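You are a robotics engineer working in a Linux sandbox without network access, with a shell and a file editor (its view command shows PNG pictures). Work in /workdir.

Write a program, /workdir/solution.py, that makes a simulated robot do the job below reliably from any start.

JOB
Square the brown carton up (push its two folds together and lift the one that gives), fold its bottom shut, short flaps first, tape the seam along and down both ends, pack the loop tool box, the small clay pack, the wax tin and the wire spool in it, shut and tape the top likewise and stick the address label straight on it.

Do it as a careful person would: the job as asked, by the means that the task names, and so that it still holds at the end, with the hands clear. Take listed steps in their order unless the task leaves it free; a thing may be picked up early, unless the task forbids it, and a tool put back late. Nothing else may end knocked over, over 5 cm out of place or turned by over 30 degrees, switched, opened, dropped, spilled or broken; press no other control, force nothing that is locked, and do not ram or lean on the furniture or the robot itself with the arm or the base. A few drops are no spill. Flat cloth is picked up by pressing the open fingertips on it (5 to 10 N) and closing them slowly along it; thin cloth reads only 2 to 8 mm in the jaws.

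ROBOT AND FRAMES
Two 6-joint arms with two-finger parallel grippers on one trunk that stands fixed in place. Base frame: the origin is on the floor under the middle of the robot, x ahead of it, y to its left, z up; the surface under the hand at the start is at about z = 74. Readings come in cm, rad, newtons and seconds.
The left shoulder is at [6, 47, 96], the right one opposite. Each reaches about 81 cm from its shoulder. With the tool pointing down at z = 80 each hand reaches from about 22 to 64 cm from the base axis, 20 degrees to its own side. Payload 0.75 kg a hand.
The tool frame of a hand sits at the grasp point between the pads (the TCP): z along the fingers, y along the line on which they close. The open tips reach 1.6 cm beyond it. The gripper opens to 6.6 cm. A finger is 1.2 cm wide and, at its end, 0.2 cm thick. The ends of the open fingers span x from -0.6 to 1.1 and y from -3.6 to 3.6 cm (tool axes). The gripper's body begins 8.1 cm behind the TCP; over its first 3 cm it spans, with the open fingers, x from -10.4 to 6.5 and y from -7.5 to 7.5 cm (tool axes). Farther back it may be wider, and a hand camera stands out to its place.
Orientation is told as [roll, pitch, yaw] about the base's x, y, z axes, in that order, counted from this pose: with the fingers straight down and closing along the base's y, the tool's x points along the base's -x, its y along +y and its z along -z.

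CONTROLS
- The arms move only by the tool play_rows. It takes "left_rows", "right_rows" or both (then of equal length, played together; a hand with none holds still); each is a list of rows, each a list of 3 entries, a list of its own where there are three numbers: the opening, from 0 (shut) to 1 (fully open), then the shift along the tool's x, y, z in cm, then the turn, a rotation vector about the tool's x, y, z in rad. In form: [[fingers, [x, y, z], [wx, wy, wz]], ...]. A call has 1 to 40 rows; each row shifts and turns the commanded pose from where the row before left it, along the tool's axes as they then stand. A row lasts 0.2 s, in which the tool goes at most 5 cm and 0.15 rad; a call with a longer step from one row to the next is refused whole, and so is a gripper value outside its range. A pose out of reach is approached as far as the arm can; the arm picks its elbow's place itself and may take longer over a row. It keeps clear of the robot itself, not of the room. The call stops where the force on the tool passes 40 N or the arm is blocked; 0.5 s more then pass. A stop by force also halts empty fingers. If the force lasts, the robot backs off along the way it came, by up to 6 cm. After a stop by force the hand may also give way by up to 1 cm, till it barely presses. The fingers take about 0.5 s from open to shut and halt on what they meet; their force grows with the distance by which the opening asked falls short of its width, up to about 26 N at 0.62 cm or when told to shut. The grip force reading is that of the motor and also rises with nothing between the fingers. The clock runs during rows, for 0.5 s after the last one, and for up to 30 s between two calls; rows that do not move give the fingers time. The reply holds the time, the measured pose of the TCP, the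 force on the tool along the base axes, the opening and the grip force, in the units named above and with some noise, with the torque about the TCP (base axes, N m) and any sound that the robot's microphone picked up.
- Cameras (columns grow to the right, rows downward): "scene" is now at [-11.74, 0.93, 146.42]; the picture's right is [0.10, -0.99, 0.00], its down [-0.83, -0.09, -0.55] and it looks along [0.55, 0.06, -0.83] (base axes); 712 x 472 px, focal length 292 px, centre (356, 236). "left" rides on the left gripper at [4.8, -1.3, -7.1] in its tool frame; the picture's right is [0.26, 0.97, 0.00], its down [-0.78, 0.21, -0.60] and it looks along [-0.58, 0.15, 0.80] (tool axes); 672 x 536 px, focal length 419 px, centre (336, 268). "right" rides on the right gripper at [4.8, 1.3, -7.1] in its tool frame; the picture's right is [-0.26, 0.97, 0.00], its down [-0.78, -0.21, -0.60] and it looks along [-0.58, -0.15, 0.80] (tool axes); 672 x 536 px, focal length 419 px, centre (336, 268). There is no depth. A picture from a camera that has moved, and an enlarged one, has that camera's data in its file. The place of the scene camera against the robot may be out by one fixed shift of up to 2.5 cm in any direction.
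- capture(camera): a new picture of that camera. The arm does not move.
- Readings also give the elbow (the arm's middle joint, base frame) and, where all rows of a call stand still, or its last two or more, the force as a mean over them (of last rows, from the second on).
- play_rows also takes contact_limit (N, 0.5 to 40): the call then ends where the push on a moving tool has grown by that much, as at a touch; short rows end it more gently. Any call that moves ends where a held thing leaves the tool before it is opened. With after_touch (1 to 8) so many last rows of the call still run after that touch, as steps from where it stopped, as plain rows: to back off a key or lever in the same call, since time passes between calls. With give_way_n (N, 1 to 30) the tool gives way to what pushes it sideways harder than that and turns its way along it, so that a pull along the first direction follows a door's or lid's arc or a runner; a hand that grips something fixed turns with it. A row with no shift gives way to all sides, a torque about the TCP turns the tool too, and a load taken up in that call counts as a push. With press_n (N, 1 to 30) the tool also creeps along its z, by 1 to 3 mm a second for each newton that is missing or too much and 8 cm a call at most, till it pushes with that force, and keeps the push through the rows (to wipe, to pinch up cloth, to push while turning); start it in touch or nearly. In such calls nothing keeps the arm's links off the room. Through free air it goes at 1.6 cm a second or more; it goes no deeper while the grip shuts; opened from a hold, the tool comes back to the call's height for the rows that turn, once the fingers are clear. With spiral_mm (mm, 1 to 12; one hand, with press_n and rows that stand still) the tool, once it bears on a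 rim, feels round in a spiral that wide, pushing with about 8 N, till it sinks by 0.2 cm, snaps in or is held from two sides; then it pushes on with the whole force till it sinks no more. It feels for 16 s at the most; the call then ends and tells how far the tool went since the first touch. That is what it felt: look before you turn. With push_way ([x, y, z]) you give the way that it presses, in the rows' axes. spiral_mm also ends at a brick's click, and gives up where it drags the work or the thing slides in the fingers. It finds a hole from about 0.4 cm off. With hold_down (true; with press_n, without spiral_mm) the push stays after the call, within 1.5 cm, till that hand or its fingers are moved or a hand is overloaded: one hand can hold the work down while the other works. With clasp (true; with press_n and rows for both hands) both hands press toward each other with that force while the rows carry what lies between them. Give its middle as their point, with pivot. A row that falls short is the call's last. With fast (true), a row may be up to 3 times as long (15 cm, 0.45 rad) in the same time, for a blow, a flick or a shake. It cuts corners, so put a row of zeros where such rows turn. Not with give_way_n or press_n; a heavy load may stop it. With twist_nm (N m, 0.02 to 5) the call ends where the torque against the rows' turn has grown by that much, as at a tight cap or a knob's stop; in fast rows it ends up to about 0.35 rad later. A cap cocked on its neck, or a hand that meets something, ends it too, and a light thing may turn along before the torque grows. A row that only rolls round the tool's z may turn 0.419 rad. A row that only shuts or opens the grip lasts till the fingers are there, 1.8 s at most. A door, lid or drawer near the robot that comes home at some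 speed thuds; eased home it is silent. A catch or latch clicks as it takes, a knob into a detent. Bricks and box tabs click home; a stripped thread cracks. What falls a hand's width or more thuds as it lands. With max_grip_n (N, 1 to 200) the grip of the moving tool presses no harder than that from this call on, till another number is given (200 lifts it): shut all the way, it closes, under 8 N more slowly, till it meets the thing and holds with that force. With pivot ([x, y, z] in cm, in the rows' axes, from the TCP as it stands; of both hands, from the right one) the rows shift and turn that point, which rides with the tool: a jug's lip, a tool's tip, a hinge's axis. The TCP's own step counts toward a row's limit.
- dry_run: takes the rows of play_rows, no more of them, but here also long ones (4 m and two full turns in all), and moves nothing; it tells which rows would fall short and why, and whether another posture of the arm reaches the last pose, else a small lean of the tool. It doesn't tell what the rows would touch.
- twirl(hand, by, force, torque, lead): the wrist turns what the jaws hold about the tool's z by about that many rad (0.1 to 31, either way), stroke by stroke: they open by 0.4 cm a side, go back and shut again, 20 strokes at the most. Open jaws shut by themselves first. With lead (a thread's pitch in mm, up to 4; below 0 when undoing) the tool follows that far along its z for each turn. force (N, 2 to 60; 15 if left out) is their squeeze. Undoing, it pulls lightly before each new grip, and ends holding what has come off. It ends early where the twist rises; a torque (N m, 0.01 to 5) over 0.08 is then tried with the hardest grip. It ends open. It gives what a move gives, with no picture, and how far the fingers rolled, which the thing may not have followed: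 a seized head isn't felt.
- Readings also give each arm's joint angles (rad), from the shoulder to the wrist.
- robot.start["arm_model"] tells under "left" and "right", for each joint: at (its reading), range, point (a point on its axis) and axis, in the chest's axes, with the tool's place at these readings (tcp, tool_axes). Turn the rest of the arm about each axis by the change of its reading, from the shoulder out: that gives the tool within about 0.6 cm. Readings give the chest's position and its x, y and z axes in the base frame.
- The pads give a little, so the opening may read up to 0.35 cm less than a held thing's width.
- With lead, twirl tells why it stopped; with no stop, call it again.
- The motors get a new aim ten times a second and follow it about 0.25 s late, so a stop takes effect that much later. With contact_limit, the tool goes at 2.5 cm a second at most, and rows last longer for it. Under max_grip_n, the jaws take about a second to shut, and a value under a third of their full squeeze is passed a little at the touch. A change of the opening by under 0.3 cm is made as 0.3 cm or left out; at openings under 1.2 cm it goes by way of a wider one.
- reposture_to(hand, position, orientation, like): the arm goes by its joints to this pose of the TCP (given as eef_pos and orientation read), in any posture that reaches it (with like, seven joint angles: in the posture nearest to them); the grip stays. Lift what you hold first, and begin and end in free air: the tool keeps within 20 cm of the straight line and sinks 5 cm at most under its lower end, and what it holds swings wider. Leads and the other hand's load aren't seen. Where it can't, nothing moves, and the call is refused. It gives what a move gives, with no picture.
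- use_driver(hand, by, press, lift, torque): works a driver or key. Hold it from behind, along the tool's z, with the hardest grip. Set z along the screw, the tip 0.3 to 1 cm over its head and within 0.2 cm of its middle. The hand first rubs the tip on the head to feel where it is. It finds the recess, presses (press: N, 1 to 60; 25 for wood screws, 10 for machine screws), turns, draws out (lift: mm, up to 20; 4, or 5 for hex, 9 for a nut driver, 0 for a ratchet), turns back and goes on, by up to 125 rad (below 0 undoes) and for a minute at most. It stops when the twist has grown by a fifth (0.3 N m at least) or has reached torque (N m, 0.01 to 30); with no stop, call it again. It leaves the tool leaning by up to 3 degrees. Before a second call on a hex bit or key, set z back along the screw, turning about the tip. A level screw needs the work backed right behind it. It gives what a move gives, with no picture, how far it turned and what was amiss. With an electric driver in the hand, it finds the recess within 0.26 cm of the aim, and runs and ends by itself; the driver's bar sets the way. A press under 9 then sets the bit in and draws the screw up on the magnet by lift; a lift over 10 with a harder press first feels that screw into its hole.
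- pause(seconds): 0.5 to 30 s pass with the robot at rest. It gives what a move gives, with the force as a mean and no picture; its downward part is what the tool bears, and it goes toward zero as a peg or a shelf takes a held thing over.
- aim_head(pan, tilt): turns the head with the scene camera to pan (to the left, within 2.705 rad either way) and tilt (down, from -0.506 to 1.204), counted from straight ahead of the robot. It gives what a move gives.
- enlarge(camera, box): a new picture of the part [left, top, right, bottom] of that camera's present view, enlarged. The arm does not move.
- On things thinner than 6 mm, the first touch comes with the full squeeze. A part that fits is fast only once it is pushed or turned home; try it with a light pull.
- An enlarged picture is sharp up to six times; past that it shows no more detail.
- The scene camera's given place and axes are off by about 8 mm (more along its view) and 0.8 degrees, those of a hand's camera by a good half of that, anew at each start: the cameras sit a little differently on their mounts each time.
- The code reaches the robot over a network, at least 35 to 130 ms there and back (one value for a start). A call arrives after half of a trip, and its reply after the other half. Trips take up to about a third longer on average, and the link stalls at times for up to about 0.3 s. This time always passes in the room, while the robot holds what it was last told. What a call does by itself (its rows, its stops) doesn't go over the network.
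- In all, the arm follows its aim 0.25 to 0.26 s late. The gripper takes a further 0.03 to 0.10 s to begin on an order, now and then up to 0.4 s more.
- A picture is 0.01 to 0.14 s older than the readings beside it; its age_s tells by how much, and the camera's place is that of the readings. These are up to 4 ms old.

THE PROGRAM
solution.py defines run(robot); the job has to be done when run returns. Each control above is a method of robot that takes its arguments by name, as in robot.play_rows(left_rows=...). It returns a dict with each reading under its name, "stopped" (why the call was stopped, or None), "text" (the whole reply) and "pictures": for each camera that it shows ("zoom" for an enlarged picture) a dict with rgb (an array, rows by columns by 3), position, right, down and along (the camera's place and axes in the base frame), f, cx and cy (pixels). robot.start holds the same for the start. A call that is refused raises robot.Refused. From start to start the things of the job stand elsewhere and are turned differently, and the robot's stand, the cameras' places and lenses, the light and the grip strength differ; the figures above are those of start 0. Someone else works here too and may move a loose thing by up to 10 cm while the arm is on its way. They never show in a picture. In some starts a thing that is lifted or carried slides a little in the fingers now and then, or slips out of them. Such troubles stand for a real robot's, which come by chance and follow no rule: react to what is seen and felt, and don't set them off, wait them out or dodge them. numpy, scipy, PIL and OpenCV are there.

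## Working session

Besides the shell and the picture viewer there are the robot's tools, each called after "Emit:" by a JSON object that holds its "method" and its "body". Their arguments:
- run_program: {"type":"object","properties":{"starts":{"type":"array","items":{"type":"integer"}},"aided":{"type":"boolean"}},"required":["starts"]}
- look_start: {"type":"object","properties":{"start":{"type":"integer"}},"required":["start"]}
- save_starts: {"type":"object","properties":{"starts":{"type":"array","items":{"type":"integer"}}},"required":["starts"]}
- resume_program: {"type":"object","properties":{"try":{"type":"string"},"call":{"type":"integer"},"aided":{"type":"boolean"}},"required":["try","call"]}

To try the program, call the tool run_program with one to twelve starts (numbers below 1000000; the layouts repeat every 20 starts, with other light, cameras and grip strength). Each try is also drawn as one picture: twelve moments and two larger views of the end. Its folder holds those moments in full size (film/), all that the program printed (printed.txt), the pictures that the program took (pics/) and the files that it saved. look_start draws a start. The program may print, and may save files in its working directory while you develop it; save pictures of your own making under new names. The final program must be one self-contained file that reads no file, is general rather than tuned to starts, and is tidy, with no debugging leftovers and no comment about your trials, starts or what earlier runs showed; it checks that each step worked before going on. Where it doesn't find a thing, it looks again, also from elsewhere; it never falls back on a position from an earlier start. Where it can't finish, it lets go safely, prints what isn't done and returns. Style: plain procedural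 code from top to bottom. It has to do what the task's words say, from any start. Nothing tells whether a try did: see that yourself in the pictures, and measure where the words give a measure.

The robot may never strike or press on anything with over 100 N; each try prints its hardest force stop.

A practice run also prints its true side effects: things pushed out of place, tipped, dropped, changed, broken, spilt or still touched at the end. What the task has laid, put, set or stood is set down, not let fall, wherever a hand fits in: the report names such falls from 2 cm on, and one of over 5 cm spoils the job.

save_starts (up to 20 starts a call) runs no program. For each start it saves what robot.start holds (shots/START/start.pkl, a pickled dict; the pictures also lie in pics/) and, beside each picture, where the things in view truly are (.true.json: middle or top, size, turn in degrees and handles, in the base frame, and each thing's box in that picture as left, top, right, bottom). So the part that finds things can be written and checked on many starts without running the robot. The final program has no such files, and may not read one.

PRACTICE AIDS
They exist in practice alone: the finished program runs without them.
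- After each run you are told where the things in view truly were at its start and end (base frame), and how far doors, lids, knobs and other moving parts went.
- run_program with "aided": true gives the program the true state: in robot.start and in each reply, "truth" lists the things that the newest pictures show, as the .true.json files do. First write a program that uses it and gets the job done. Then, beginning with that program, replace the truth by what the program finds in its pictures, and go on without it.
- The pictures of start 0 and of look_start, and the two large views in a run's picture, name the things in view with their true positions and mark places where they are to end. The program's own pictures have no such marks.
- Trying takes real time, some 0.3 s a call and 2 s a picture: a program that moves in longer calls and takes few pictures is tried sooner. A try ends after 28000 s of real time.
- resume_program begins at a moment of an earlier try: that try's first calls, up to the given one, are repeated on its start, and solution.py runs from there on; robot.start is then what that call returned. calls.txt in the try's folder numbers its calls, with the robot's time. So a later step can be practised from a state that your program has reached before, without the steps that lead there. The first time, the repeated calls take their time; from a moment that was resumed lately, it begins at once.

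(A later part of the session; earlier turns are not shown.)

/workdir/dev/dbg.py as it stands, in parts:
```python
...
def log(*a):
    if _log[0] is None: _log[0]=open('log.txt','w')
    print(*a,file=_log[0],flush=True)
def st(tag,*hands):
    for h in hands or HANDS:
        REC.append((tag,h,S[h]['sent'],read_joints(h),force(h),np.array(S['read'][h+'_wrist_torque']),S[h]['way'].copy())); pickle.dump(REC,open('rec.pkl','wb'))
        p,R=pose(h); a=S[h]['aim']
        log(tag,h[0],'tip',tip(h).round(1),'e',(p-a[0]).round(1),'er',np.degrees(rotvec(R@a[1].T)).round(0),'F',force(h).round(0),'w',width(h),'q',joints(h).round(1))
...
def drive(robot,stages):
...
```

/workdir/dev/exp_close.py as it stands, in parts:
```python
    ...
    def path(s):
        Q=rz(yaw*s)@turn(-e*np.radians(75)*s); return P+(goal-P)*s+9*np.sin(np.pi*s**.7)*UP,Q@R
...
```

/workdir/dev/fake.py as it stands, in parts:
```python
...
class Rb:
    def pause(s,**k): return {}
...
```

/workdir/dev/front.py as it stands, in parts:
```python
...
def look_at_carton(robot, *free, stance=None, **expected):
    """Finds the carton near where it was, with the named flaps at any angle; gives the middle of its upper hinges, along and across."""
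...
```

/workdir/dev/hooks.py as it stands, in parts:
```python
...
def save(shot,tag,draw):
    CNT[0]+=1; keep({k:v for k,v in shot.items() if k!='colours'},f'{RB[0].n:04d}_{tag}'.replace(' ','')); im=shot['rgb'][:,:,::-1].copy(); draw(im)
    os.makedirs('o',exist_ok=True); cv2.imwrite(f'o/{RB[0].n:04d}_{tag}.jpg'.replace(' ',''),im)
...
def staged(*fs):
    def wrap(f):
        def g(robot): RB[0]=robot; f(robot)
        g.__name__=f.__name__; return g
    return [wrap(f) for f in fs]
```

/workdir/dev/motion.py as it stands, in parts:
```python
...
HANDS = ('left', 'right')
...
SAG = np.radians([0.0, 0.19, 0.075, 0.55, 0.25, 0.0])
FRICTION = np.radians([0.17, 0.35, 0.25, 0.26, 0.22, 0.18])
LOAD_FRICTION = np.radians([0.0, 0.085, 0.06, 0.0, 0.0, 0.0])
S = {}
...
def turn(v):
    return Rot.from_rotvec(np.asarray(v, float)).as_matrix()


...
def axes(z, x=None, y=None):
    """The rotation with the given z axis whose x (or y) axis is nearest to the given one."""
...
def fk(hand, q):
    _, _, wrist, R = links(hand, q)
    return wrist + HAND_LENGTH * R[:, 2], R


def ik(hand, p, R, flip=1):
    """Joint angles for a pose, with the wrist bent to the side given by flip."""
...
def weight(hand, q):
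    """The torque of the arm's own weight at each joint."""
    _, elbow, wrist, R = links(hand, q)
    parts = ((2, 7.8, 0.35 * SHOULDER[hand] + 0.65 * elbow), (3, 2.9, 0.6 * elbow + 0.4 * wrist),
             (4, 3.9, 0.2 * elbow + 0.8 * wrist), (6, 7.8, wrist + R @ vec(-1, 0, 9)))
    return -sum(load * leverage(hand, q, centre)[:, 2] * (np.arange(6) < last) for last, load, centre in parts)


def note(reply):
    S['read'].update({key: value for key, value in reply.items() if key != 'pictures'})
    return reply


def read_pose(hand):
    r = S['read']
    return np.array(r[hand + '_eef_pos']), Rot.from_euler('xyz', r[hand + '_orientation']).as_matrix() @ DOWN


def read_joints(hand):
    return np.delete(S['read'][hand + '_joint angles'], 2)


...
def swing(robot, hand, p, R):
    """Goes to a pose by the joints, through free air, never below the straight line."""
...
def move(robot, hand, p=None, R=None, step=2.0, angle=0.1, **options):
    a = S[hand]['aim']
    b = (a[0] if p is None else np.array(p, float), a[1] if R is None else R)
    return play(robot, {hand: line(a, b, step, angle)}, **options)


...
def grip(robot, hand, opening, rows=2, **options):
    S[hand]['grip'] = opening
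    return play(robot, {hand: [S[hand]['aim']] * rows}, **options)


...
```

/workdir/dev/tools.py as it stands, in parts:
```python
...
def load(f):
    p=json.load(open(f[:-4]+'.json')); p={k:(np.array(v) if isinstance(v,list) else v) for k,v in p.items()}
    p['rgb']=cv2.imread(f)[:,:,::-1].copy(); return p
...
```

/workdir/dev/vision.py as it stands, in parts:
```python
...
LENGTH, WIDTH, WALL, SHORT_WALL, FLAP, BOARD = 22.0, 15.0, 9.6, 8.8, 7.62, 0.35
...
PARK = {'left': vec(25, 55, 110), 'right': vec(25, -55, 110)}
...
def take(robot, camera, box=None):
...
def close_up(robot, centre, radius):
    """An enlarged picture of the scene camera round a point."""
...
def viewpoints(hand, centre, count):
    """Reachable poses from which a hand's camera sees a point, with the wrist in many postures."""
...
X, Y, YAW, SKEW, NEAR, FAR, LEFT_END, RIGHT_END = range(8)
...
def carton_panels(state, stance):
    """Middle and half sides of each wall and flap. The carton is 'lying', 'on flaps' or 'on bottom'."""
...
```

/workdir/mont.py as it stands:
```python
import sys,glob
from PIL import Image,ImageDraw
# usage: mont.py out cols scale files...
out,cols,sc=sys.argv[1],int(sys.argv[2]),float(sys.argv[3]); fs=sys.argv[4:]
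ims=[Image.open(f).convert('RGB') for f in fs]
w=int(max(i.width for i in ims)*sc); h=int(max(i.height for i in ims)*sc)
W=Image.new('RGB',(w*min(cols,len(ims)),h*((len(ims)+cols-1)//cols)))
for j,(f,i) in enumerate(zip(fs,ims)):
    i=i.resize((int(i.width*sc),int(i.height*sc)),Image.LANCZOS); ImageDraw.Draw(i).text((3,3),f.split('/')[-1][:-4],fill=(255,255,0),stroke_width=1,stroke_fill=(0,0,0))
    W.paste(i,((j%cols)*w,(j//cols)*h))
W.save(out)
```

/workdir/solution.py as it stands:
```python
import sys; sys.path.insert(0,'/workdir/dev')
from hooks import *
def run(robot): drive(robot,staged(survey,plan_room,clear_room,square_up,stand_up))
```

```bash
cd /workdir && cat runs/094_start10/log.txt | tail -30; sed -n 155,185p runs/094_start10/calls.txt; cat see.sh; cat resume.txt; grep -n "def stand" -A25 runs/092_start6/solution.py dev_old1/*.py | head -80
```

```text
[139] squeezed r tip [ 38.3 -33.4  74. ] e [ 0.1 -0.5  0.1] er [-1. -0.  0.] F [ -2. -29.  -1.] w 5.02 q [ 0.4  0.4  2.1  0.1  0.6 -1.3]
[140] lifted l tip [37.1  4.9 74.1] e [0.3 0.3 0.2] er [ 0. -0.  0.] F [ 1. 14.  8.] w 5.0 q [0.8 0.7 1.6 0.4 0.6 2.2]
[140] lifted r tip [ 38.3 -30.7  82.2] e [ 0.2 -0.4  0.2] er [-1. -1.  0.] F [ -2. -14.   4.] w 5.02 q [ 0.4  0.2  2.   0.1  0.8 -1.2]
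[141] upright l tip [37.3  5.3 74.4] e [0.6 0.3 0.1] er [-0.  0.  1.] F [1. 8. 2.] w 4.96 q [0.7 0.7 1.8 1.3 0.5 1.2]
[141] upright r tip [ 38.2 -15.8  88.1] e [ 0.6 -0.4  0.8] er [-1. -2.  0.] F [ -4. -11.   8.] w 5.0 q [ 0.8  0.4  1.6  0.   1.1 -0.9]
[145] back r tip [ 38.5 -24.7  87.6] e [ 0.6 -0.3  0. ] er [-1. -2. -1.] F [ 5.  5. -0.] w 5.0 q [ 0.8  0.4  1.6 -0.3  1.4 -0.7]
[149] carton [ 38.   -6.9   2.4 -16.7   0.    0.    0.    0. ] 0.00 0.00 
[153] pressed r tip [38.6 -0.3 85.3] e [0.8 0.2 2. ] er [ 1. -2. -0.] F [ -6. -12.  15.] w 5.03 q [ 0.9  0.8  1.1  0.1  1.2 -0.7]
[158] carton [37.7 -4.8  1.5 -0.2  0.   0.   0.   0. ] 0.00 0.00 
== done square_up call 158 t 351.8
[159] carton [37.7 -4.8  1.8 -0.2  0.   0.   0.   0. ] 0.64 1.00 
width 0.0
width 0.0
[170] carton [41.8 -4.4  1.8 -1.8  0.   0.   0.   0. ] 0.61 0.99 
width 0.0
width 0.0
[180] carton [42.8 -4.4 -1.2 -7.8  0.   0.   0.   0. ] 0.64 0.99 
width 0.0
width 0.0
Traceback (most recent call last):
  File "/workdir/dev/dbg.py", line 53, in drive
    s(robot)
    ~^^^^^^^
  File "/workdir/dev/hooks.py", line 25, in g
    def g(robot): RB[0]=robot; f(robot)
                               ~^^^^^^^
  File "/workdir/dev/front.py", line 430, in stand_up
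    raise Failure('the carton could not be stood up')
motion.Failure: the carton could not be stood up

155 346.4 s play_rows
156 347.2 s play_rows
157 351.8 s play_rows
158 351.8 s enlarge
159 353.0 s enlarge
160 360.9 s play_rows
161 362.5 s play_rows
162 364.4 s play_rows
163 365.4 s play_rows
164 366.3 s play_rows
165 367.3 s play_rows
166 369.1 s play_rows
167 370.4 s play_rows
168 371.8 s play_rows
169 379.4 s play_rows
170 379.4 s enlarge
171 386.9 s play_rows
172 388.5 s play_rows
173 390.4 s play_rows
174 391.4 s play_rows
175 392.3 s play_rows
176 394.1 s play_rows
177 395.5 s play_rows
178 396.8 s play_rows
179 404.0 s play_rows
180 404.1 s enlarge
181 411.6 s play_rows
182 413.0 s play_rows
183 415.0 s play_rows
184 415.9 s play_rows
185 416.9 s play_rows
#!/bin/bash
# see.sh [run glob] [cols] [scale] [pic glob] : log + montage
d=$(ls -d /workdir/runs/${1:-*} | sort -V | tail -1); echo $d; cat $d/log.txt | sed 's/  */ /g; s/np.float64//g; s/array//g; s/ q \[.*//' | cut -c1-${CUT:-170} | tail -${TAIL:-70}
[ -n "$2" ] && rm -f /workdir/v/a.png && python3 /workdir/mont.py /workdir/v/a.png $2 ${3:-0.5} $d/o/${4:-*}.jpg
exit 0
093_start10 clear_room
runs/092_start6/solution.py:20:def stand(robot): pass
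runs/092_start6/solution.py-21-def place(robot):
runs/092_start6/solution.py-22-    let_go(robot,'right'); park(robot,'right')
runs/092_start6/solution.py-23-    box=frame(robot); u=rz(11)@LEFT; goal=vec(33.5,-9.5,box[0][2]),u,np.cross(u,UP)
runs/092_start6/solution.py-24-    pinch_long_flap(robot,'left',box,4.5,0); carry_box(robot,'left',box,goal); DEBUG(robot,'placed','left')
runs/092_start6/solution.py-25-def flare(robot):
runs/092_start6/solution.py-26-    box=frame(robot); S['pics']=1; pinch_long_flap(robot,'right',box,4.5,0); bend_long_flaps(robot,box,box,4.5,0,-28); let_go(robot,'right'); DEBUG(robot,'flared'); S['pics']=0
runs/092_start6/solution.py-27-def shortr(robot):
runs/092_start6/solution.py-28-    fold_short_flap(robot,'right',frame(robot))
runs/092_start6/solution.py-29-def shortl(robot):
runs/092_start6/solution.py-30-    let_go(robot,'left'); box=frame(robot)
runs/092_start6/solution.py-31-    fold_short_flap(robot,'left',box); release_short_flaps(robot,box); DEBUG(robot,'rest')
runs/092_start6/solution.py-32-def station(z): u=rz(11)@LEFT; return vec(33.5,-9.5,z),u,np.cross(u,UP)
runs/092_start6/solution.py-33-def bend(robot):
runs/092_start6/solution.py-34-    box=frame(robot); S['pics']=0
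runs/092_start6/solution.py-35-    for h in HANDS: log(h,ease(h,[on_long_flap(h,box,6.5,a) for a in range(-28,52,4)])); pinch_long_flap(robot,h,box,6.5,-11)
runs/092_start6/solution.py-36-    bend_long_flaps(robot,box,station(box[0][2]),6.5,-11,50)
runs/092_start6/solution.py-37-    for h in HANDS: let_go(robot,h)
runs/092_start6/solution.py-38-    DEBUG(robot,'rest')
runs/092_start6/solution.py-39-def longs(robot):
runs/092_start6/solution.py-40-    take(robot,'scene'); assert min(TT[f'brown carton {k} bottom flap']['now'] for k in ('left','right'))>80
runs/092_start6/solution.py-41-    press_long_flaps(robot,frame(robot)); park(robot,'right'); hold_seam(robot,frame(robot)); DEBUG(robot,'held','left')
runs/092_start6/solution.py-42-def gun(robot):
runs/092_start6/solution.py-43-    assert min(TT[f'brown carton {k} bottom flap']['now'] for k in ('front','back'))>85
runs/092_start6/solution.py-44-    take_gun(robot,vec(40.8,-45.15,76.3),5); box=S['box']=frame(robot); S['pics']=1
runs/092_start6/solution.py-45-    move(robot,'right',*roller_pose(box,-2,-5.5,-32,-90)[:2]); settle(robot,'right'); DEBUG(robot,'ready','right'); log(S['right']['trim'])
--
dev_old1/exp_close.py:28:def stand(robot):
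dev_old1/exp_close.py-29-    swing(robot,'left',PARK['left'],DOWN)
dev_old1/exp_close.py-30-    t=TT['brown carton back bottom flap']; e=S['e']; n=S['n']
dev_old1/exp_close.py-31-    B=turn(-e*np.radians(15))
dev_old1/exp_close.py-32-    P=np.array(t['pivot'])+G-B@n*5.6+1.5*e
dev_old1/exp_close.py-33-    R=B@axes(rz(10)@n,x=e)
dev_old1/exp_close.py-34-    grip(robot,'right',.9)
dev_old1/exp_close.py-35-    yaw=-75-np.degrees(np.arctan2(e[1],e[0])); goal=vec(37,-13,99)+rz(15)@vec(7.5,-1.5,0)
dev_old1/exp_close.py-36-    def path(s):
dev_old1/exp_close.py-37-        Q=rz(yaw*s)@turn(-e*np.radians(75)*s); return P+(goal-P)*s+9*np.sin(np.pi*s**.7)*UP,Q@R
dev_old1/exp_close.py-38-    ok=ease('right',[path(s) for s in np.linspace(0,1,25)]); log(ok,[ik('right',*path(s)) for s in (0,.5,1)]); assert ok>0
dev_old1/exp_close.py-39-    swing(robot,'right',P-7*R[:,2]+8*UP,R); move(robot,'right',P-7*R[:,2])
dev_old1/exp_close.py-40-    move(robot,'right',P,step=1); settle(robot,'right'); grip(robot,'right',0,4)
dev_old1/exp_close.py-41-    play(robot,{'right':[path(s) for s in np.linspace(0,1,25)[1:]]})
dev_old1/exp_close.py-42-    shift(robot,'right',-2.2*UP,step=.5); st('down','right')
dev_old1/exp_close.py-43-    snap(robot,'down',V,24); angles('down'); log(frame())
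dev_old1/exp_close.py-44-def sweep(robot,hand,Hh,d,keys,tag,R0=None):
dev_old1/exp_close.py-45-    def arc(a,r,l):
dev_old1/exp_close.py-46-        c,s=cos_sin(a); R=lean(d,l,d) if R0 is None else R0; return at(Hh+(r*s-.7*c)*d+(r*c+.6*s)*UP,R),R
dev_old1/exp_close.py-47-    p,R=arc(*keys[0]); log('slack',[slack(ik(hand,*arc(*k))).round(2) for k in keys],ik(hand,p,R))
dev_old1/exp_close.py-48-    swing(robot,hand,p+4*UP-5*R[:,2],R); move(robot,hand,p,R); settle(robot,hand)
dev_old1/exp_close.py-49-    for a,b in zip(keys,keys[1:]):
dev_old1/exp_close.py-50-        play(robot,{hand:[arc(*k) for k in np.linspace(a,b,int(abs(a[0]-b[0])/6)+2)[1:]]}); st(b,hand); snap(robot,f'{tag}{b[0]}',V,22); angles(b[0])
dev_old1/exp_close.py-51-SK=[(-15,5.8,30),(30,5.6,30),(80,4,5),(105,3,0),(130,3,0),(90,3,0)]
dev_old1/exp_close.py-52-def short1(robot):
dev_old1/exp_close.py-53-    c,u,v=frame(); S['left']['grip']=.9
--
dev_old1/exp_stand.py:25:def stand(robot):
dev_old1/exp_stand.py-26-    t=T['brown carton back bottom flap']; e=S['e']; n=S['n']
dev_old1/exp_stand.py-27-    B=turn(-e*np.radians(15))
dev_old1/exp_stand.py-28-    P=np.array(t['pivot'])+G-B@n*5.6
dev_old1/exp_stand.py-29-    R=B@axes(rz(-35)@n,y=UP)
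dev_old1/exp_stand.py-30-    grip(robot,'left',.9)
dev_old1/exp_stand.py-31-    swing(robot,'left',P-7*R[:,2]+8*UP,R); move(robot,'left',P-7*R[:,2])
dev_old1/exp_stand.py-32-    move(robot,'left',P,step=1); settle(robot,'left'); grip(robot,'left',0,4)
dev_old1/exp_stand.py-33-    yaw=-90-np.degrees(np.arctan2(e[1],e[0]))
dev_old1/exp_stand.py-34-    def path(s):
dev_old1/exp_stand.py-35-        Q=rz(yaw*s)@turn(-e*np.radians(75)*s); return P+(vec(43,-9,99)-P)*s+9*np.sin(np.pi*s**.7)*UP,Q@R
dev_old1/exp_stand.py-36-    play(robot,{'left':[path(s) for s in np.linspace(0,1,25)[1:]]})
dev_old1/exp_stand.py-37-    shift(robot,'left',-1.9*UP,step=.5); st('down','left')
dev_old1/exp_stand.py-38-    grip(robot,'left',.5,3); shift(robot,'left',-8*S['left']['aim'][1][:,2]); move(robot,'left',vec(38,14,108))
dev_old1/exp_stand.py-39-    snap(robot,'down',V,24); angles('down')
dev_old1/exp_stand.py-40-def short(robot):
dev_old1/exp_stand.py-41-    Hs={'left':hinge('left bottom flap'),'right':hinge('right bottom flap')}; log(Hs)
dev_old1/exp_stand.py-42-    d0=unit((Hs['right']-Hs['left'])*[1,1,0])
dev_old1/exp_stand.py-43-    def arc(h,a,off=0):
dev_old1/exp_stand.py-44-        d=d0*(1 if h=='left' else -1); r=np.interp(a,[0,90,135],[5.8,5.2,4]); c,s=cos_sin(a)
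dev_old1/exp_stand.py-45-        R=lean(d,np.interp(a,[0,90],[40,30]),d if h=='left' else d)
dev_old1/exp_stand.py-46-        return at(Hs[h]+(r*s-(.7+off)*c)*d+(r*c+(.6+off)*s)*UP,R),R
dev_old1/exp_stand.py-47-    for h in HANDS:
dev_old1/exp_stand.py-48-        log([slack(ik(h,*arc(h,a))).round(2) for a in range(-15,136,15)],ik(h,*arc(h,0)))
dev_old1/exp_stand.py-49-        S[h]['grip']=.7; p,R=arc(h,-15); swing(robot,h,p+5*UP-4*R[:,2],R); move(robot,h,p,R)
dev_old1/exp_stand.py-50-    settle(robot,*HANDS); st('pre')
```

```bash
cd /workdir && cat > solution.py <<'E'
import sys; sys.path.insert(0,'/workdir/dev')
from hooks import *
def probe(robot):
    look_at_carton(robot, stance='lying')
    e, n = rz(S['carton'][YAW] - 90)[:, :2].T
    hinge = carton_panels(S['carton'], 'lying')[3, 0] - WALL / 2 * n
    log(hinge,e,n,TT.get('brown carton back bottom flap'))
    lean = turn(-np.radians(15) * e)
    start, R = hinge - 5.6 * lean @ n + 1.5 * e, lean @ axes(rz(10) @ n, x=e)
    S['right']['grip'] = 0.9
    V=vec(33,-5,85)
    def s(t): st(t,'right'); p=close_up(robot,V,25); save(p,t,lambda im:None); save(take(robot,'right'),t+'h',lambda im:None)
    swing(robot, 'right', start - 7 * R[:, 2] + 8 * UP, R); s('a')
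    move(robot, 'right', start - 7 * R[:, 2]); s('b')
    move(robot, 'right', start, step=1); s('c')
    grip(robot, 'right', 0, 4); s('d')
def run(robot): drive(robot,staged(survey,plan_room,clear_room,square_up,probe))
E
echo "094_start10 square_up" > resume.txt
```

```text
(no output)
```

Emit:
{"method": "resume_program", "body": {"try": "094_start10", "call": 158, "aided": true}}

```text
start 10: the program ran to its end; ended at 366 s after 13 calls; force stops 0; side effects: none; picture: runs/095_start10/film.png
truly, at the start (base frame, cm): loop tool box middle [42.5, 21.7, 75.2], turned -135.0 degrees; brown carton inside top [43.7, -3.4, 81.8], turned -142.0 degrees; small clay pack middle [34.4, 9.8, 75.6], turned -152.0 degrees; wax tin middle [29.3, 34.7, 75.3], turned 20.0 degrees; wire spool middle [39.2, 32.2, 75.7], turned -14.0 degrees; address label middle [56.8, 20.9, 81.5], turned -91.0 degrees; lid middle [41.0, 47.5, 84.6], turned -90.0 degrees; shellac tub middle [41.0, 47.5, 79.4], turned -90.0 degrees; brown carton back bottom flap middle [29.2, -9.2, 75.1], turned to 0.0 degrees (shut 90.0, open 0.0); brown carton front bottom flap middle [41.0, 0.0, 74.2], turned to 0.0 degrees (shut 90.0, open 0.0); brown carton back wall middle [34.5, -16.0, 75.1], turned to 178.0 degrees (shut 90.0, open 0.0); brown carton left bottom flap middle [44.0, 1.9, 74.8], turned to 0.0 degrees (shut 90.0, open 0.0); label feeder middle [59.4, 20.9, 77.7], turned -91.0 degrees; brown carton left wall middle [49.1, -4.6, 74.8], turned to 2.0 degrees (shut 90.0, open 0.0); brown carton back top flap middle [39.8, -22.8, 75.1], turned to 0.0 degrees (shut 90.0, open 0.0); brown carton front top flap middle [51.7, -13.6, 74.2], turned to 0.0 degrees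 (shut 90.0, open 0.0)
truly, at the end (base frame, cm): brown carton middle [41.0, -4.2, 74.2], turned -89.0 degrees; loop tool box middle [44.3, 20.4, 75.2], turned 99.0 degrees; brown carton inside top [36.7, -4.3, 81.8], turned -89.0 degrees; small clay pack middle [50.4, 33.7, 75.6], turned 179.0 degrees; wax tin middle [29.3, 34.7, 75.3], turned 20.0 degrees; wire spool middle [39.2, 32.2, 75.7], turned -14.0 degrees; address label middle [56.8, 20.9, 81.5], turned -91.0 degrees; brown carton back bottom flap middle [32.3, -4.2, 89.5], turned to 1.0 degrees (shut 90.0, open 0.0); brown carton back wall middle [41.0, -4.0, 89.5], turned to 89.5 degrees (shut 90.0, open 0.0); brown carton right bottom flap middle [33.0, -15.5, 81.9], turned to -0.0 degrees (shut 90.0, open 0.0); brown carton left bottom flap middle [32.4, 6.9, 81.9], turned to -0.0 degrees (shut 90.0, open 0.0); brown carton front bottom flap middle [32.3, -4.4, 74.2], turned to 0.0 degrees (shut 90.0, open 0.0); brown carton right wall middle [41.2, -15.3, 81.9], turned to 90.5 degrees (shut 90.0, open 0.0); brown carton left wall middle [40.7, 7.1, 81.9], turned to 90.5 degrees (shut 90.0, open 0.0); brown carton back top flap middle [49.6, -3.8, 89.5], turned to 0.0 degrees (shut 90.0, open 0.0); brown carton right top flap middle [49.5, -15.1, 81.9], turned to 0.1 degrees (shut 90.0, open 0.0)
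truly, parts that move: brown carton back bottom flap turns from 90 (shut) to 0 (open) degrees: 0 at the start, 0 to 5.1 on the way, 1 at the end; brown carton front bottom flap turns from 90 (shut) to 0 (open) degrees: 0 at the start, 0 to 0 on the way, 0 at the end; brown carton back wall turns from 90 (shut) to 0 (open) degrees: 178 at the start, 45 to 178 on the way, 89.5 at the end; brown carton left bottom flap turns from 90 (shut) to 0 (open) degrees: 0 at the start, 0 to 0 on the way, -0 at the end; brown carton left wall turns from 90 (shut) to 0 (open) degrees: 2 at the start, 2 to 135 on the way, 90.5 at the end; brown carton back top flap turns from 90 (shut) to 0 (open) degrees: 0 at the start, 0 to 0 on the way, 0 at the end; brown carton front top flap turns from 90 (shut) to 0 (open) degrees: 0 at the start, 0 to 0.3 on the way, 0.3 at the end; brown carton right top flap turns from 90 (shut) to 0 (open) degrees: -0 at the start, -0 to 0.1 on the way, 0.1 at the end
```

```bash
cd /workdir && CUT=400 TAIL=60 ./see.sh '*' 4 0.55
```

```text
/workdir/runs/095_start10
[159] carton [37.7 -4.8 1.8 -0.2 0. 0. 0. 0. ] 0.64 1.00 
[32.91 -5.01 89.5 ] [ 0.03 -1. 0. ] [1. 0.03 0. ] {'name': 'brown carton back bottom flap', 'centre': [29.2, -5.0, 89.5], 'handles': [[26.2, -8.6, 89.5]], 'moves': 'turns', 'axis': [0.02, -1.0, 0.0], 'pivot': [33.0, -4.9, 89.5], 'now': 0.0, 'shut_open': [90.0, 0.0]}
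a r tip [ 22.7 -8.2 101.4] e [ 0.2 -0.2 1. ] er [ 1. -0. -1.] F [-2. 0. 2.] w 5.9
b r tip [22.5 -7.7 93.6] e [0. 0.4 1.2] er [ 1. -1. 0.] F [-0. 1. 1.] w 5.9
c r tip [29.2 -6.4 92. ] e [0.1 0.2 1.4] er [ 1. -1. -0.] F [-2. -5. 4.] w 5.87
d r tip [29.4 -6.3 91.7] e [0.3 0.3 1.1] er [ 1. -1. -0.] F [ 0. -3. 2.] w 0.0
== done probe call 171 t 365.6
```

View /workdir/v/a.png

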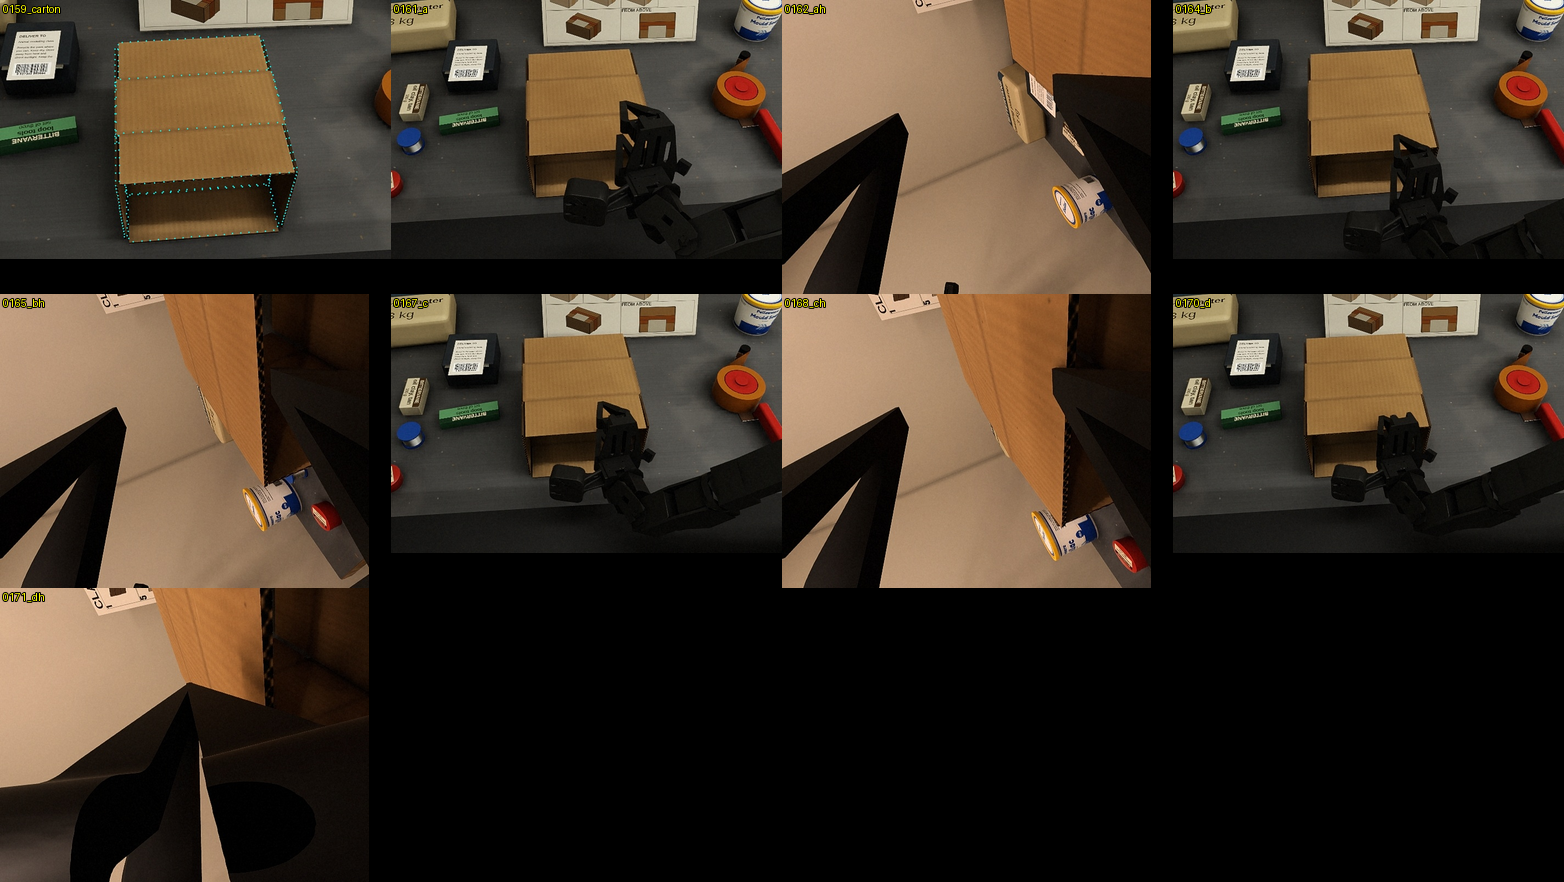

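```bash
cd /workdir && cat > solution.py <<'E'
import sys; sys.path.insert(0,'/workdir/dev')
from hooks import *
def probe(robot):
    for hand in HANDS: swing(robot, hand, PARK[hand], DOWN)
    for hand in HANDS:
        for p, R in viewpoints(hand, vec(40,-10,75), 9)+[(PARK[hand],DOWN)]:
            swing(robot, hand, p, R); note(robot.pause(seconds=0.5)); st('v',hand)
def run(robot): drive(robot,staged(probe))
E
```

```text
(no output)
```

Emit:
{"method": "run_program", "body": {"starts": [6,10,3,17], "aided": true}}

```text
start 6: the program ran to its end; ended at 141 s after 43 calls; force stops 0; side effects: none; picture: runs/096_start6/film.png
truly, at the start (base frame, cm): brown carton middle [43.0, -10.7, 74.2], turned -80.0 degrees; loop tool box middle [42.2, 18.3, 75.2], turned 100.0 degrees; brown carton inside top [38.9, -11.4, 81.8], turned -80.0 degrees; small clay pack middle [31.9, 14.1, 75.6], turned -54.0 degrees; wax tin middle [39.5, 36.2, 75.3], turned -137.0 degrees; wire spool middle [30.4, 30.6, 75.7], turned 36.0 degrees; address label middle [55.0, 20.1, 81.5], turned -83.0 degrees; brown carton left bottom flap middle [34.3, -8.7, 74.8], turned to 0.0 degrees (shut 90.0, open 0.0); lid middle [41.0, 47.5, 84.6], turned -90.0 degrees; brown carton front bottom flap middle [34.5, -12.2, 74.2], turned to 0.0 degrees (shut 90.0, open 0.0); brown carton left wall middle [42.4, -7.2, 74.8], turned to 2.0 degrees (shut 90.0, open 0.0); brown carton left top flap middle [50.5, -5.8, 74.8], turned to 0.0 degrees (shut 90.0, open 0.0); brown carton front top flap middle [51.5, -9.2, 74.2], turned to 0.0 degrees (shut 90.0, open 0.0); shellac tub middle [41.0, 47.5, 79.4], turned -90.0 degrees; brown carton back bottom flap middle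 [37.1, -27.0, 75.1], turned to 0.0 degrees (shut 90.0, open 0.0); brown carton back wall middle [45.6, -25.5, 75.1], turned to 178.0 degrees (shut 90.0, open 0.0)
truly, at the end (base frame, cm): loop tool box middle [42.2, 18.3, 75.2], turned 100.0 degrees; brown carton inside top [38.9, -11.4, 81.8], turned -80.0 degrees; small clay pack middle [31.9, 14.1, 75.6], turned -54.0 degrees; wax tin middle [39.5, 36.2, 75.3], turned -137.0 degrees; wire spool middle [30.4, 30.6, 75.7], turned 36.0 degrees; address label middle [55.0, 20.1, 81.5], turned -83.0 degrees; lid middle [41.0, 47.5, 84.6], turned -90.0 degrees; lid middle [41.0, -67.0, 84.6], turned -90.0 degrees; shellac tub middle [41.0, 47.5, 79.4], turned -90.0 degrees; clay slip tub middle [41.0, -67.0, 79.4], turned -90.0 degrees; red tape gun middle [43.4, -43.3, 76.9], turned 5.0 degrees
truly, parts that move: brown carton left bottom flap turns from 90 (shut) to 0 (open) degrees: 0 at the start, 0 to 0 on the way, 0 at the end; brown carton front bottom flap turns from 90 (shut) to 0 (open) degrees: 0 at the start, 0 to 0 on the way, 0 at the end; brown carton left wall turns from 90 (shut) to 0 (open) degrees: 2 at the start, 2 to 2 on the way, 2 at the end; brown carton left top flap turns from 90 (shut) to 0 (open) degrees: 0 at the start, 0 to 0 on the way, 0 at the end; brown carton front top flap turns from 90 (shut) to 0 (open) degrees: 0 at the start, 0 to 0 on the way, 0 at the end; brown carton back bottom flap turns from 90 (shut) to 0 (open) degrees: 0 at the start, 0 to 0 on the way, 0 at the end; brown carton back wall turns from 90 (shut) to 0 (open) degrees: 178 at the start, 178 to 178 on the way, 178 at the end; brown carton back top flap turns from 90 (shut) to 0 (open) degrees: 0 at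 the start, 0 to 0 on the way, 0 at the end

start 10: the program ran to its end; ended at 138 s after 43 calls; force stops 0; side effects: none; picture: runs/096_start10/film.png
truly, at the start (base frame, cm): loop tool box middle [42.5, 21.7, 75.2], turned -135.0 degrees; brown carton inside top [43.7, -3.4, 81.8], turned -142.0 degrees; small clay pack middle [34.4, 9.8, 75.6], turned -152.0 degrees; wax tin middle [29.3, 34.7, 75.3], turned 20.0 degrees; wire spool middle [39.2, 32.2, 75.7], turned -14.0 degrees; address label middle [56.8, 20.9, 81.5], turned -91.0 degrees; lid middle [41.0, 47.5, 84.6], turned -90.0 degrees; shellac tub middle [41.0, 47.5, 79.4], turned -90.0 degrees; brown carton back bottom flap middle [29.2, -9.2, 75.1], turned to 0.0 degrees (shut 90.0, open 0.0); brown carton front bottom flap middle [41.0, 0.0, 74.2], turned to 0.0 degrees (shut 90.0, open 0.0); brown carton back wall middle [34.5, -16.0, 75.1], turned to 178.0 degrees (shut 90.0, open 0.0); brown carton left bottom flap middle [44.0, 1.9, 74.8], turned to 0.0 degrees (shut 90.0, open 0.0); label feeder middle [59.4, 20.9, 77.7], turned -91.0 degrees; brown carton left wall middle [49.1, -4.6, 74.8], turned to 2.0 degrees (shut 90.0, open 0.0); brown carton back top flap middle [39.8, -22.8, 75.1], turned to 0.0 degrees (shut 90.0, open 0.0); brown carton front top flap middle [51.7, -13.6, 74.2], turned to 0.0 degrees (shut 90.0, open 0.0)
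truly, at the end (base frame, cm): loop tool box middle [42.5, 21.7, 75.2], turned -135.0 degrees; brown carton inside top [43.7, -3.4, 81.8], turned -142.0 degrees; small clay pack middle [34.4, 9.8, 75.6], turned -152.0 degrees; wax tin middle [29.3, 34.7, 75.3], turned 20.0 degrees; wire spool middle [39.2, 32.2, 75.7], turned -14.0 degrees; address label middle [56.8, 20.9, 81.5], turned -91.0 degrees; lid middle [41.0, 47.5, 84.6], turned -90.0 degrees; lid middle [41.0, -67.0, 84.6], turned -90.0 degrees; shellac tub middle [41.0, 47.5, 79.4], turned -90.0 degrees; clay slip tub middle [41.0, -67.0, 79.4], turned -90.0 degrees; red tape gun middle [43.4, -43.3, 76.9], turned 5.0 degrees
truly, parts that move: brown carton back bottom flap turns from 90 (shut) to 0 (open) degrees: 0 at the start, 0 to 0 on the way, 0 at the end; brown carton front bottom flap turns from 90 (shut) to 0 (open) degrees: 0 at the start, 0 to 0 on the way, 0 at the end; brown carton back wall turns from 90 (shut) to 0 (open) degrees: 178 at the start, 178 to 178 on the way, 178 at the end; brown carton left bottom flap turns from 90 (shut) to 0 (open) degrees: 0 at the start, 0 to 0 on the way, 0 at the end; brown carton left wall turns from 90 (shut) to 0 (open) degrees: 2 at the start, 2 to 2 on the way, 2 at the end; brown carton back top flap turns from 90 (shut) to 0 (open) degrees: 0 at the start, 0 to 0 on the way, 0 at the end; brown carton front top flap turns from 90 (shut) to 0 (open) degrees: 0 at the start, 0 to 0 on the way, 0 at the end; brown carton left top flap turns from 90 (shut) to 0 (open) degrees: 0 at the start, 0 to 0 on the way, 0 at the end

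start 3: the program ran to its end; ended at 142 s after 43 calls; force stops 0; side effects: none; picture: runs/096_start3/film.png
truly, at the start (base frame, cm): brown carton middle [45.1, -12.6, 74.2], turned -91.0 degrees; loop tool box middle [35.9, 27.6, 75.2], turned 18.0 degrees; brown carton inside top [40.9, -12.6, 81.8], turned -91.0 degrees; small clay pack middle [49.7, 19.0, 75.6], turned 4.0 degrees; wax tin middle [47.7, 9.2, 75.3], turned 6.0 degrees; wire spool middle [40.6, 11.6, 75.7], turned -81.0 degrees; address label middle [62.2, 14.0, 81.5], turned -90.0 degrees; brown carton front bottom flap middle [36.5, -12.5, 74.2], turned to 0.0 degrees (shut 90.0, open 0.0); brown carton left bottom flap middle [36.9, -9.0, 74.8], turned to 0.0 degrees (shut 90.0, open 0.0); brown carton back bottom flap middle [36.3, -27.5, 75.1], turned to 0.0 degrees (shut 90.0, open 0.0); brown carton left wall middle [45.2, -9.1, 74.8], turned to 2.0 degrees (shut 90.0, open 0.0); brown carton back wall middle [45.0, -27.6, 75.1], turned to 178.0 degrees (shut 90.0, open 0.0); brown carton front top flap middle [53.8, -12.7, 74.2], turned to 0.0 degrees (shut 90.0, open 0.0); brown carton left top flap middle [53.4, -9.2, 74.8], turned to 0.0 degrees (shut 90.0, open 0.0); brown carton back top flap middle [53.6, -27.7, 75.1], turned to 0.0 degrees (shut 90.0, open 0.0); lid middle [46.0, 42.5, 84.6], turned -90.0 degrees
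truly, at the end (base frame, cm): brown carton middle [45.1, -12.6, 74.2], turned -91.0 degrees; loop tool box middle [35.9, 27.6, 75.2], turned 18.0 degrees; brown carton inside top [40.9, -12.6, 81.8], turned -91.0 degrees; small clay pack middle [49.7, 19.0, 75.6], turned 4.0 degrees; wax tin middle [47.7, 9.2, 75.3], turned 6.0 degrees; wire spool middle [40.6, 11.6, 75.7], turned -81.0 degrees; address label middle [62.2, 14.0, 81.5], turned -90.0 degrees; lid middle [46.0, 42.5, 84.6], turned -90.0 degrees; lid middle [46.0, -72.0, 84.6], turned -90.0 degrees; shellac tub middle [46.0, 42.5, 79.4], turned -90.0 degrees; clay slip tub middle [46.0, -72.0, 79.4], turned -90.0 degrees; red tape gun middle [48.4, -48.3, 76.9], turned 5.0 degrees; brown carton right bottom flap middle [36.7, -31.0, 74.4], turned to -0.0 degrees (shut 90.0, open 0.0)
truly, parts that move: brown carton front bottom flap turns from 90 (shut) to 0 (open) degrees: 0 at the start, 0 to 0 on the way, 0 at the end; brown carton left bottom flap turns from 90 (shut) to 0 (open) degrees: 0 at the start, 0 to 0 on the way, 0 at the end; brown carton back bottom flap turns from 90 (shut) to 0 (open) degrees: 0 at the start, 0 to 0 on the way, 0 at the end; brown carton left wall turns from 90 (shut) to 0 (open) degrees: 2 at the start, 2 to 2 on the way, 2 at the end; brown carton back wall turns from 90 (shut) to 0 (open) degrees: 178 at the start, 178 to 178 on the way, 178 at the end; brown carton front top flap turns from 90 (shut) to 0 (open) degrees: 0 at the start, 0 to 0 on the way, 0 at the end; brown carton left top flap turns from 90 (shut) to 0 (open) degrees: 0 at the start, 0 to 0 on the way, 0 at the end; brown carton back top flap turns from 90 (shut) to 0 (open) degrees: 0 at the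 start, 0 to 0 on the way, 0 at the end

start 17: the program ran to its end; ended at 139 s after 43 calls; force stops 0; side effects: none; picture: runs/096_start17/film.png
truly, at the start (base frame, cm): brown carton middle [45.6, -11.7, 74.2], turned -98.0 degrees; loop tool box middle [46.5, 9.3, 75.2], turned 88.0 degrees; brown carton inside top [41.4, -11.1, 81.8], turned -98.0 degrees; small clay pack middle [35.8, 16.9, 75.6], turned -118.0 degrees; wax tin middle [32.1, 35.3, 75.3], turned -13.0 degrees; wire spool middle [54.0, 28.0, 75.7], turned 33.0 degrees; address label middle [57.4, 12.9, 81.5], turned -70.0 degrees; lid middle [46.0, 42.5, 84.6], turned -90.0 degrees; brown carton left bottom flap middle [37.9, -7.1, 74.8], turned to 0.0 degrees (shut 90.0, open 0.0); brown carton front bottom flap middle [37.0, -10.5, 74.2], turned to 0.0 degrees (shut 90.0, open 0.0); brown carton left wall middle [46.1, -8.2, 74.8], turned to 2.0 degrees (shut 90.0, open 0.0); brown carton back bottom flap middle [35.0, -25.3, 75.1], turned to 0.0 degrees (shut 90.0, open 0.0); shellac tub middle [46.0, 42.5, 79.4], turned -90.0 degrees; label feeder middle [59.8, 13.8, 77.7], turned -70.0 degrees; brown carton back wall middle [43.5, -26.5, 75.1], turned to 178.0 degrees (shut 90.0, open 0.0); brown carton left top flap middle [54.2, -9.3, 74.8], turned to 0.0 degrees (shut 90.0, open 0.0)
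truly, at the end (base frame, cm): brown carton middle [45.6, -11.7, 74.2], turned -98.0 degrees; loop tool box middle [46.5, 9.3, 75.2], turned 88.0 degrees; brown carton inside top [41.4, -11.1, 81.8], turned -98.0 degrees; small clay pack middle [35.8, 16.9, 75.6], turned -118.0 degrees; wax tin middle [32.1, 35.3, 75.3], turned -13.0 degrees; wire spool middle [54.0, 28.0, 75.7], turned 33.0 degrees; address label middle [57.4, 12.9, 81.5], turned -70.0 degrees; lid middle [46.0, 42.5, 84.6], turned -90.0 degrees; lid middle [46.0, -72.0, 84.6], turned -90.0 degrees; shellac tub middle [46.0, 42.5, 79.4], turned -90.0 degrees; clay slip tub middle [46.0, -72.0, 79.4], turned -90.0 degrees; red tape gun middle [48.4, -48.3, 76.9], turned 5.0 degrees
truly, parts that move: brown carton left bottom flap turns from 90 (shut) to 0 (open) degrees: 0 at the start, 0 to 0 on the way, 0 at the end; brown carton front bottom flap turns from 90 (shut) to 0 (open) degrees: 0 at the start, 0 to 0 on the way, 0 at the end; brown carton left wall turns from 90 (shut) to 0 (open) degrees: 2 at the start, 2 to 2 on the way, 2 at the end; brown carton back bottom flap turns from 90 (shut) to 0 (open) degrees: 0 at the start, 0 to 0 on the way, 0 at the end; brown carton back wall turns from 90 (shut) to 0 (open) degrees: 178 at the start, 178 to 178 on the way, 178 at the end; brown carton left top flap turns from 90 (shut) to 0 (open) degrees: 0 at the start, 0 to 0 on the way, 0 at the end; brown carton front top flap turns from 90 (shut) to 0 (open) degrees: 0 at the start, 0 to 0 on the way, 0 at the end; brown carton back top flap turns from 90 (shut) to 0 (open) degrees: 0 at the start, 0 to 0 on the way, 0 at the end
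```

```bash
cd /workdir && cat > /tmp/sag.py <<'E'
import sys,pickle; sys.path.insert(0,'/workdir/dev')
from motion import *
np.set_printoptions(precision=2,suppress=True,linewidth=200)
for k in (6,10,3,17):
    rec=pickle.load(open(f'/workdir/runs/096_start{k}/rec.pkl','rb'))
    for h in HANDS:
        rows=[r for r in rec if r[1]==h]
        D=np.array([np.degrees(ik(h,*r[2])-r[3]) for r in rows]); W=np.array([weight(h,r[3]) for r in rows]); way=np.array([r[6] for r in rows])
        out=[]
        for j in range(6):
            A=np.c_[-W[:,j]*np.degrees(SAG[j]), way[:,j]*np.degrees(FRICTION[j]+LOAD_FRICTION[j]*abs(W[:,j]))]
            x=np.linalg.lstsq(A,D[:,j],rcond=None)[0]
            out.append(f'j{j} {x[0]:.2f},{x[1]:.2f} r{(A@x-D[:,j]).std():.2f}/{np.sqrt(np.mean((A.sum(1)-D[:,j])**2)):.2f}')
        print(k,h[0],' | '.join(out))
E
python3 /tmp/sag.py
```

```text
6 l j0 0.00,-0.12 r0.30/0.36 | j1 0.69,1.04 r0.26/0.49 | j2 -0.48,0.41 r0.37/0.61 | j3 0.29,-0.17 r0.60/0.93 | j4 0.18,0.88 r0.33/0.35 | j5 0.00,-0.89 r0.53/0.65
6 r j0 0.00,-0.87 r0.55/0.81 | j1 0.00,0.98 r0.46/0.92 | j2 1.24,1.09 r0.24/0.26 | j3 -4.69,-0.35 r0.73/1.31 | j4 -4.67,2.20 r0.26/0.56 | j5 0.00,-2.03 r0.74/1.12
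10 l j0 0.00,-0.05 r0.24/0.32 | j1 0.84,1.14 r0.21/0.37 | j2 -1.35,0.41 r0.32/0.77 | j3 0.25,-0.02 r0.46/0.63 | j4 3.28,0.40 r0.20/0.37 | j5 0.00,0.04 r0.32/0.37
10 r j0 0.00,-0.87 r0.50/0.66 | j1 -0.01,0.82 r0.38/0.85 | j2 0.53,0.76 r0.38/0.41 | j3 -3.10,-0.04 r0.44/1.01 | j4 -3.52,2.30 r0.13/0.47 | j5 0.00,-0.82 r0.57/0.79
3 l j0 0.00,-0.46 r0.28/0.38 | j1 0.57,1.18 r0.17/0.69 | j2 -0.68,0.83 r0.21/0.51 | j3 -0.31,0.01 r0.44/0.62 | j4 0.55,0.83 r0.26/0.38 | j5 0.00,-0.79 r0.42/0.53
3 r j0 0.00,-0.50 r0.51/0.59 | j1 0.10,0.85 r0.16/0.69 | j2 1.16,0.57 r0.26/0.33 | j3 -5.37,-0.82 r0.59/1.33 | j4 -3.45,1.25 r0.24/0.39 | j5 0.00,-2.54 r0.81/1.09
17 l j0 0.00,-0.22 r0.40/0.46 | j1 0.63,1.34 r0.34/0.79 | j2 -0.32,0.66 r0.53/0.66 | j3 -0.30,-0.07 r0.48/0.61 | j4 0.80,-0.42 r0.28/0.45 | j5 0.00,-0.09 r0.43/0.54
17 r j0 0.00,-0.87 r0.40/0.52 | j1 0.19,0.91 r0.45/0.77 | j2 0.44,0.86 r0.15/0.22 | j3 -2.83,-0.03 r0.59/0.99 | j4 -4.67,1.38 r0.21/0.47 | j5 0.00,-1.03 r0.62/0.82
```

```bash
cd /workdir; grep -n "def begin" -A14 dev_old1/motion.py; cat > /tmp/sag.py <<'E'
import sys,pickle; sys.path.insert(0,'/workdir/dev')
from motion import *
np.set_printoptions(precision=2,suppress=True,linewidth=200)
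for k in (6,10,3,17):
    rec=pickle.load(open(f'/workdir/runs/096_start{k}/rec.pkl','rb'))
    st=pickle.load(open(f'/workdir/shots/{k}/start.pkl','rb'))
    for h in HANDS:
        S['read']=st; p0,R0=read_pose(h)
        rows=[r for r in rec if r[1]==h]
        W=np.array([weight(h,r[3]) for r in rows]); way=np.array([r[6] for r in rows])
        def res(x):
            Q=turn(np.radians(x[3:6]))
            D=np.array([np.degrees(ik(h,p0+x[:3]+Q@(r[2][0]-p0),Q@r[2][1])-r[3]) for r in rows])
            return (D-(-W*np.degrees(SAG)*x[6]+x[7]*way*np.degrees(FRICTION+LOAD_FRICTION*abs(W))))
        x0=np.r_[np.zeros(6),1,1]
        x=least_squares(lambda x:res(x).ravel(),x0).x
        print(k,h[0],x,np.sqrt((res(x0)**2).mean(0)),np.sqrt((res(x)**2).mean(0)),st[h+'_orientation'],(fk(h,read_joints(h))[0]-p0))
E
python3 /tmp/sag.py
```

```text
170:def begin(robot):
171-    S.clear()
172-    S['read'] = {}
173-    note(robot.start)
174-    for hand in HANDS:
175-        S[hand] = dict(offset=np.zeros(6), mount=np.zeros(6), grip=1.0, load=None, contact=TIP, carrying=False,
176-                       sent=read_pose(hand))
177-        rest(hand)
178-
179-
180-def rest(hand):
181-    """Takes the place where the arm stands for its aim."""
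182-    arm = S[hand]
183-    arm.update(aim=pose(hand), q=joints(hand), way=np.zeros(6), trim=np.zeros(6), push=np.zeros(3), strain=np.zeros(6),
184-               goal=(*arm['sent'], arm['grip']))
6 l [-0.08  0.05  0.74 -0.37 -1.03  0.    1.09  0.98] [0.36 0.49 0.61 0.93 0.35 0.65] [0.1  0.25 0.31 0.22 0.25 0.27] [0.004, 0.011, 0.0] [ 0.07  0.01 -0.01]
6 r [ 0.02 -0.09  1.    1.04 -0.92  0.04  1.03  1.14] [0.81 0.92 0.26 1.31 0.56 1.12] [0.23 0.32 0.21 0.47 0.23 0.52] [-0.01, 0.009, 0.004] [-0.01  0.02 -0.01]
10 l [ 0.12 -0.07  0.51 -0.59 -0.76  0.11  1.1   1.13] [0.32 0.37 0.77 0.63 0.37 0.37] [0.1  0.17 0.16 0.21 0.18 0.23] [0.005, 0.009, -0.002] [ 0.02 -0.02 -0.01]
10 r [-0.05  0.02  1.14  1.22 -0.61  0.01  0.98  1.02] [0.66 0.85 0.41 1.01 0.47 0.79] [0.13 0.18 0.27 0.19 0.2  0.16] [-0.012, 0.007, 0.002] [-0.02  0.05  0.01]
3 l [-0.11  0.01  0.7  -0.63 -0.74 -0.03  0.99  1.14] [0.38 0.69 0.51 0.62 0.38 0.53] [0.17 0.21 0.23 0.24 0.18 0.27] [0.01, 0.01, 0.0] [ 0.03 -0.02  0.03]
3 r [ 0.03  0.08  0.73  0.92 -0.85 -0.04  0.8   0.94] [0.59 0.69 0.33 1.33 0.39 1.09] [0.2  0.18 0.23 0.21 0.21 0.26] [-0.009, 0.009, 0.001] [ 0.03  0.03 -0.02]
17 l [ 0.01 -0.04  0.78 -0.91 -0.7   0.03  1.12  1.26] [0.46 0.79 0.66 0.61 0.45 0.54] [0.15 0.23 0.4  0.35 0.37 0.34] [0.005, 0.009, 0.0] [ 0.   -0.01  0.02]
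17 r [-0.15 -0.01  0.79  0.82 -0.75  0.12  0.99  0.99] [0.52 0.77 0.22 0.99 0.47 0.82] [0.18 0.38 0.16 0.43 0.26 0.45] [-0.01, 0.007, 0.002] [ 0.01  0.02 -0.04]
```

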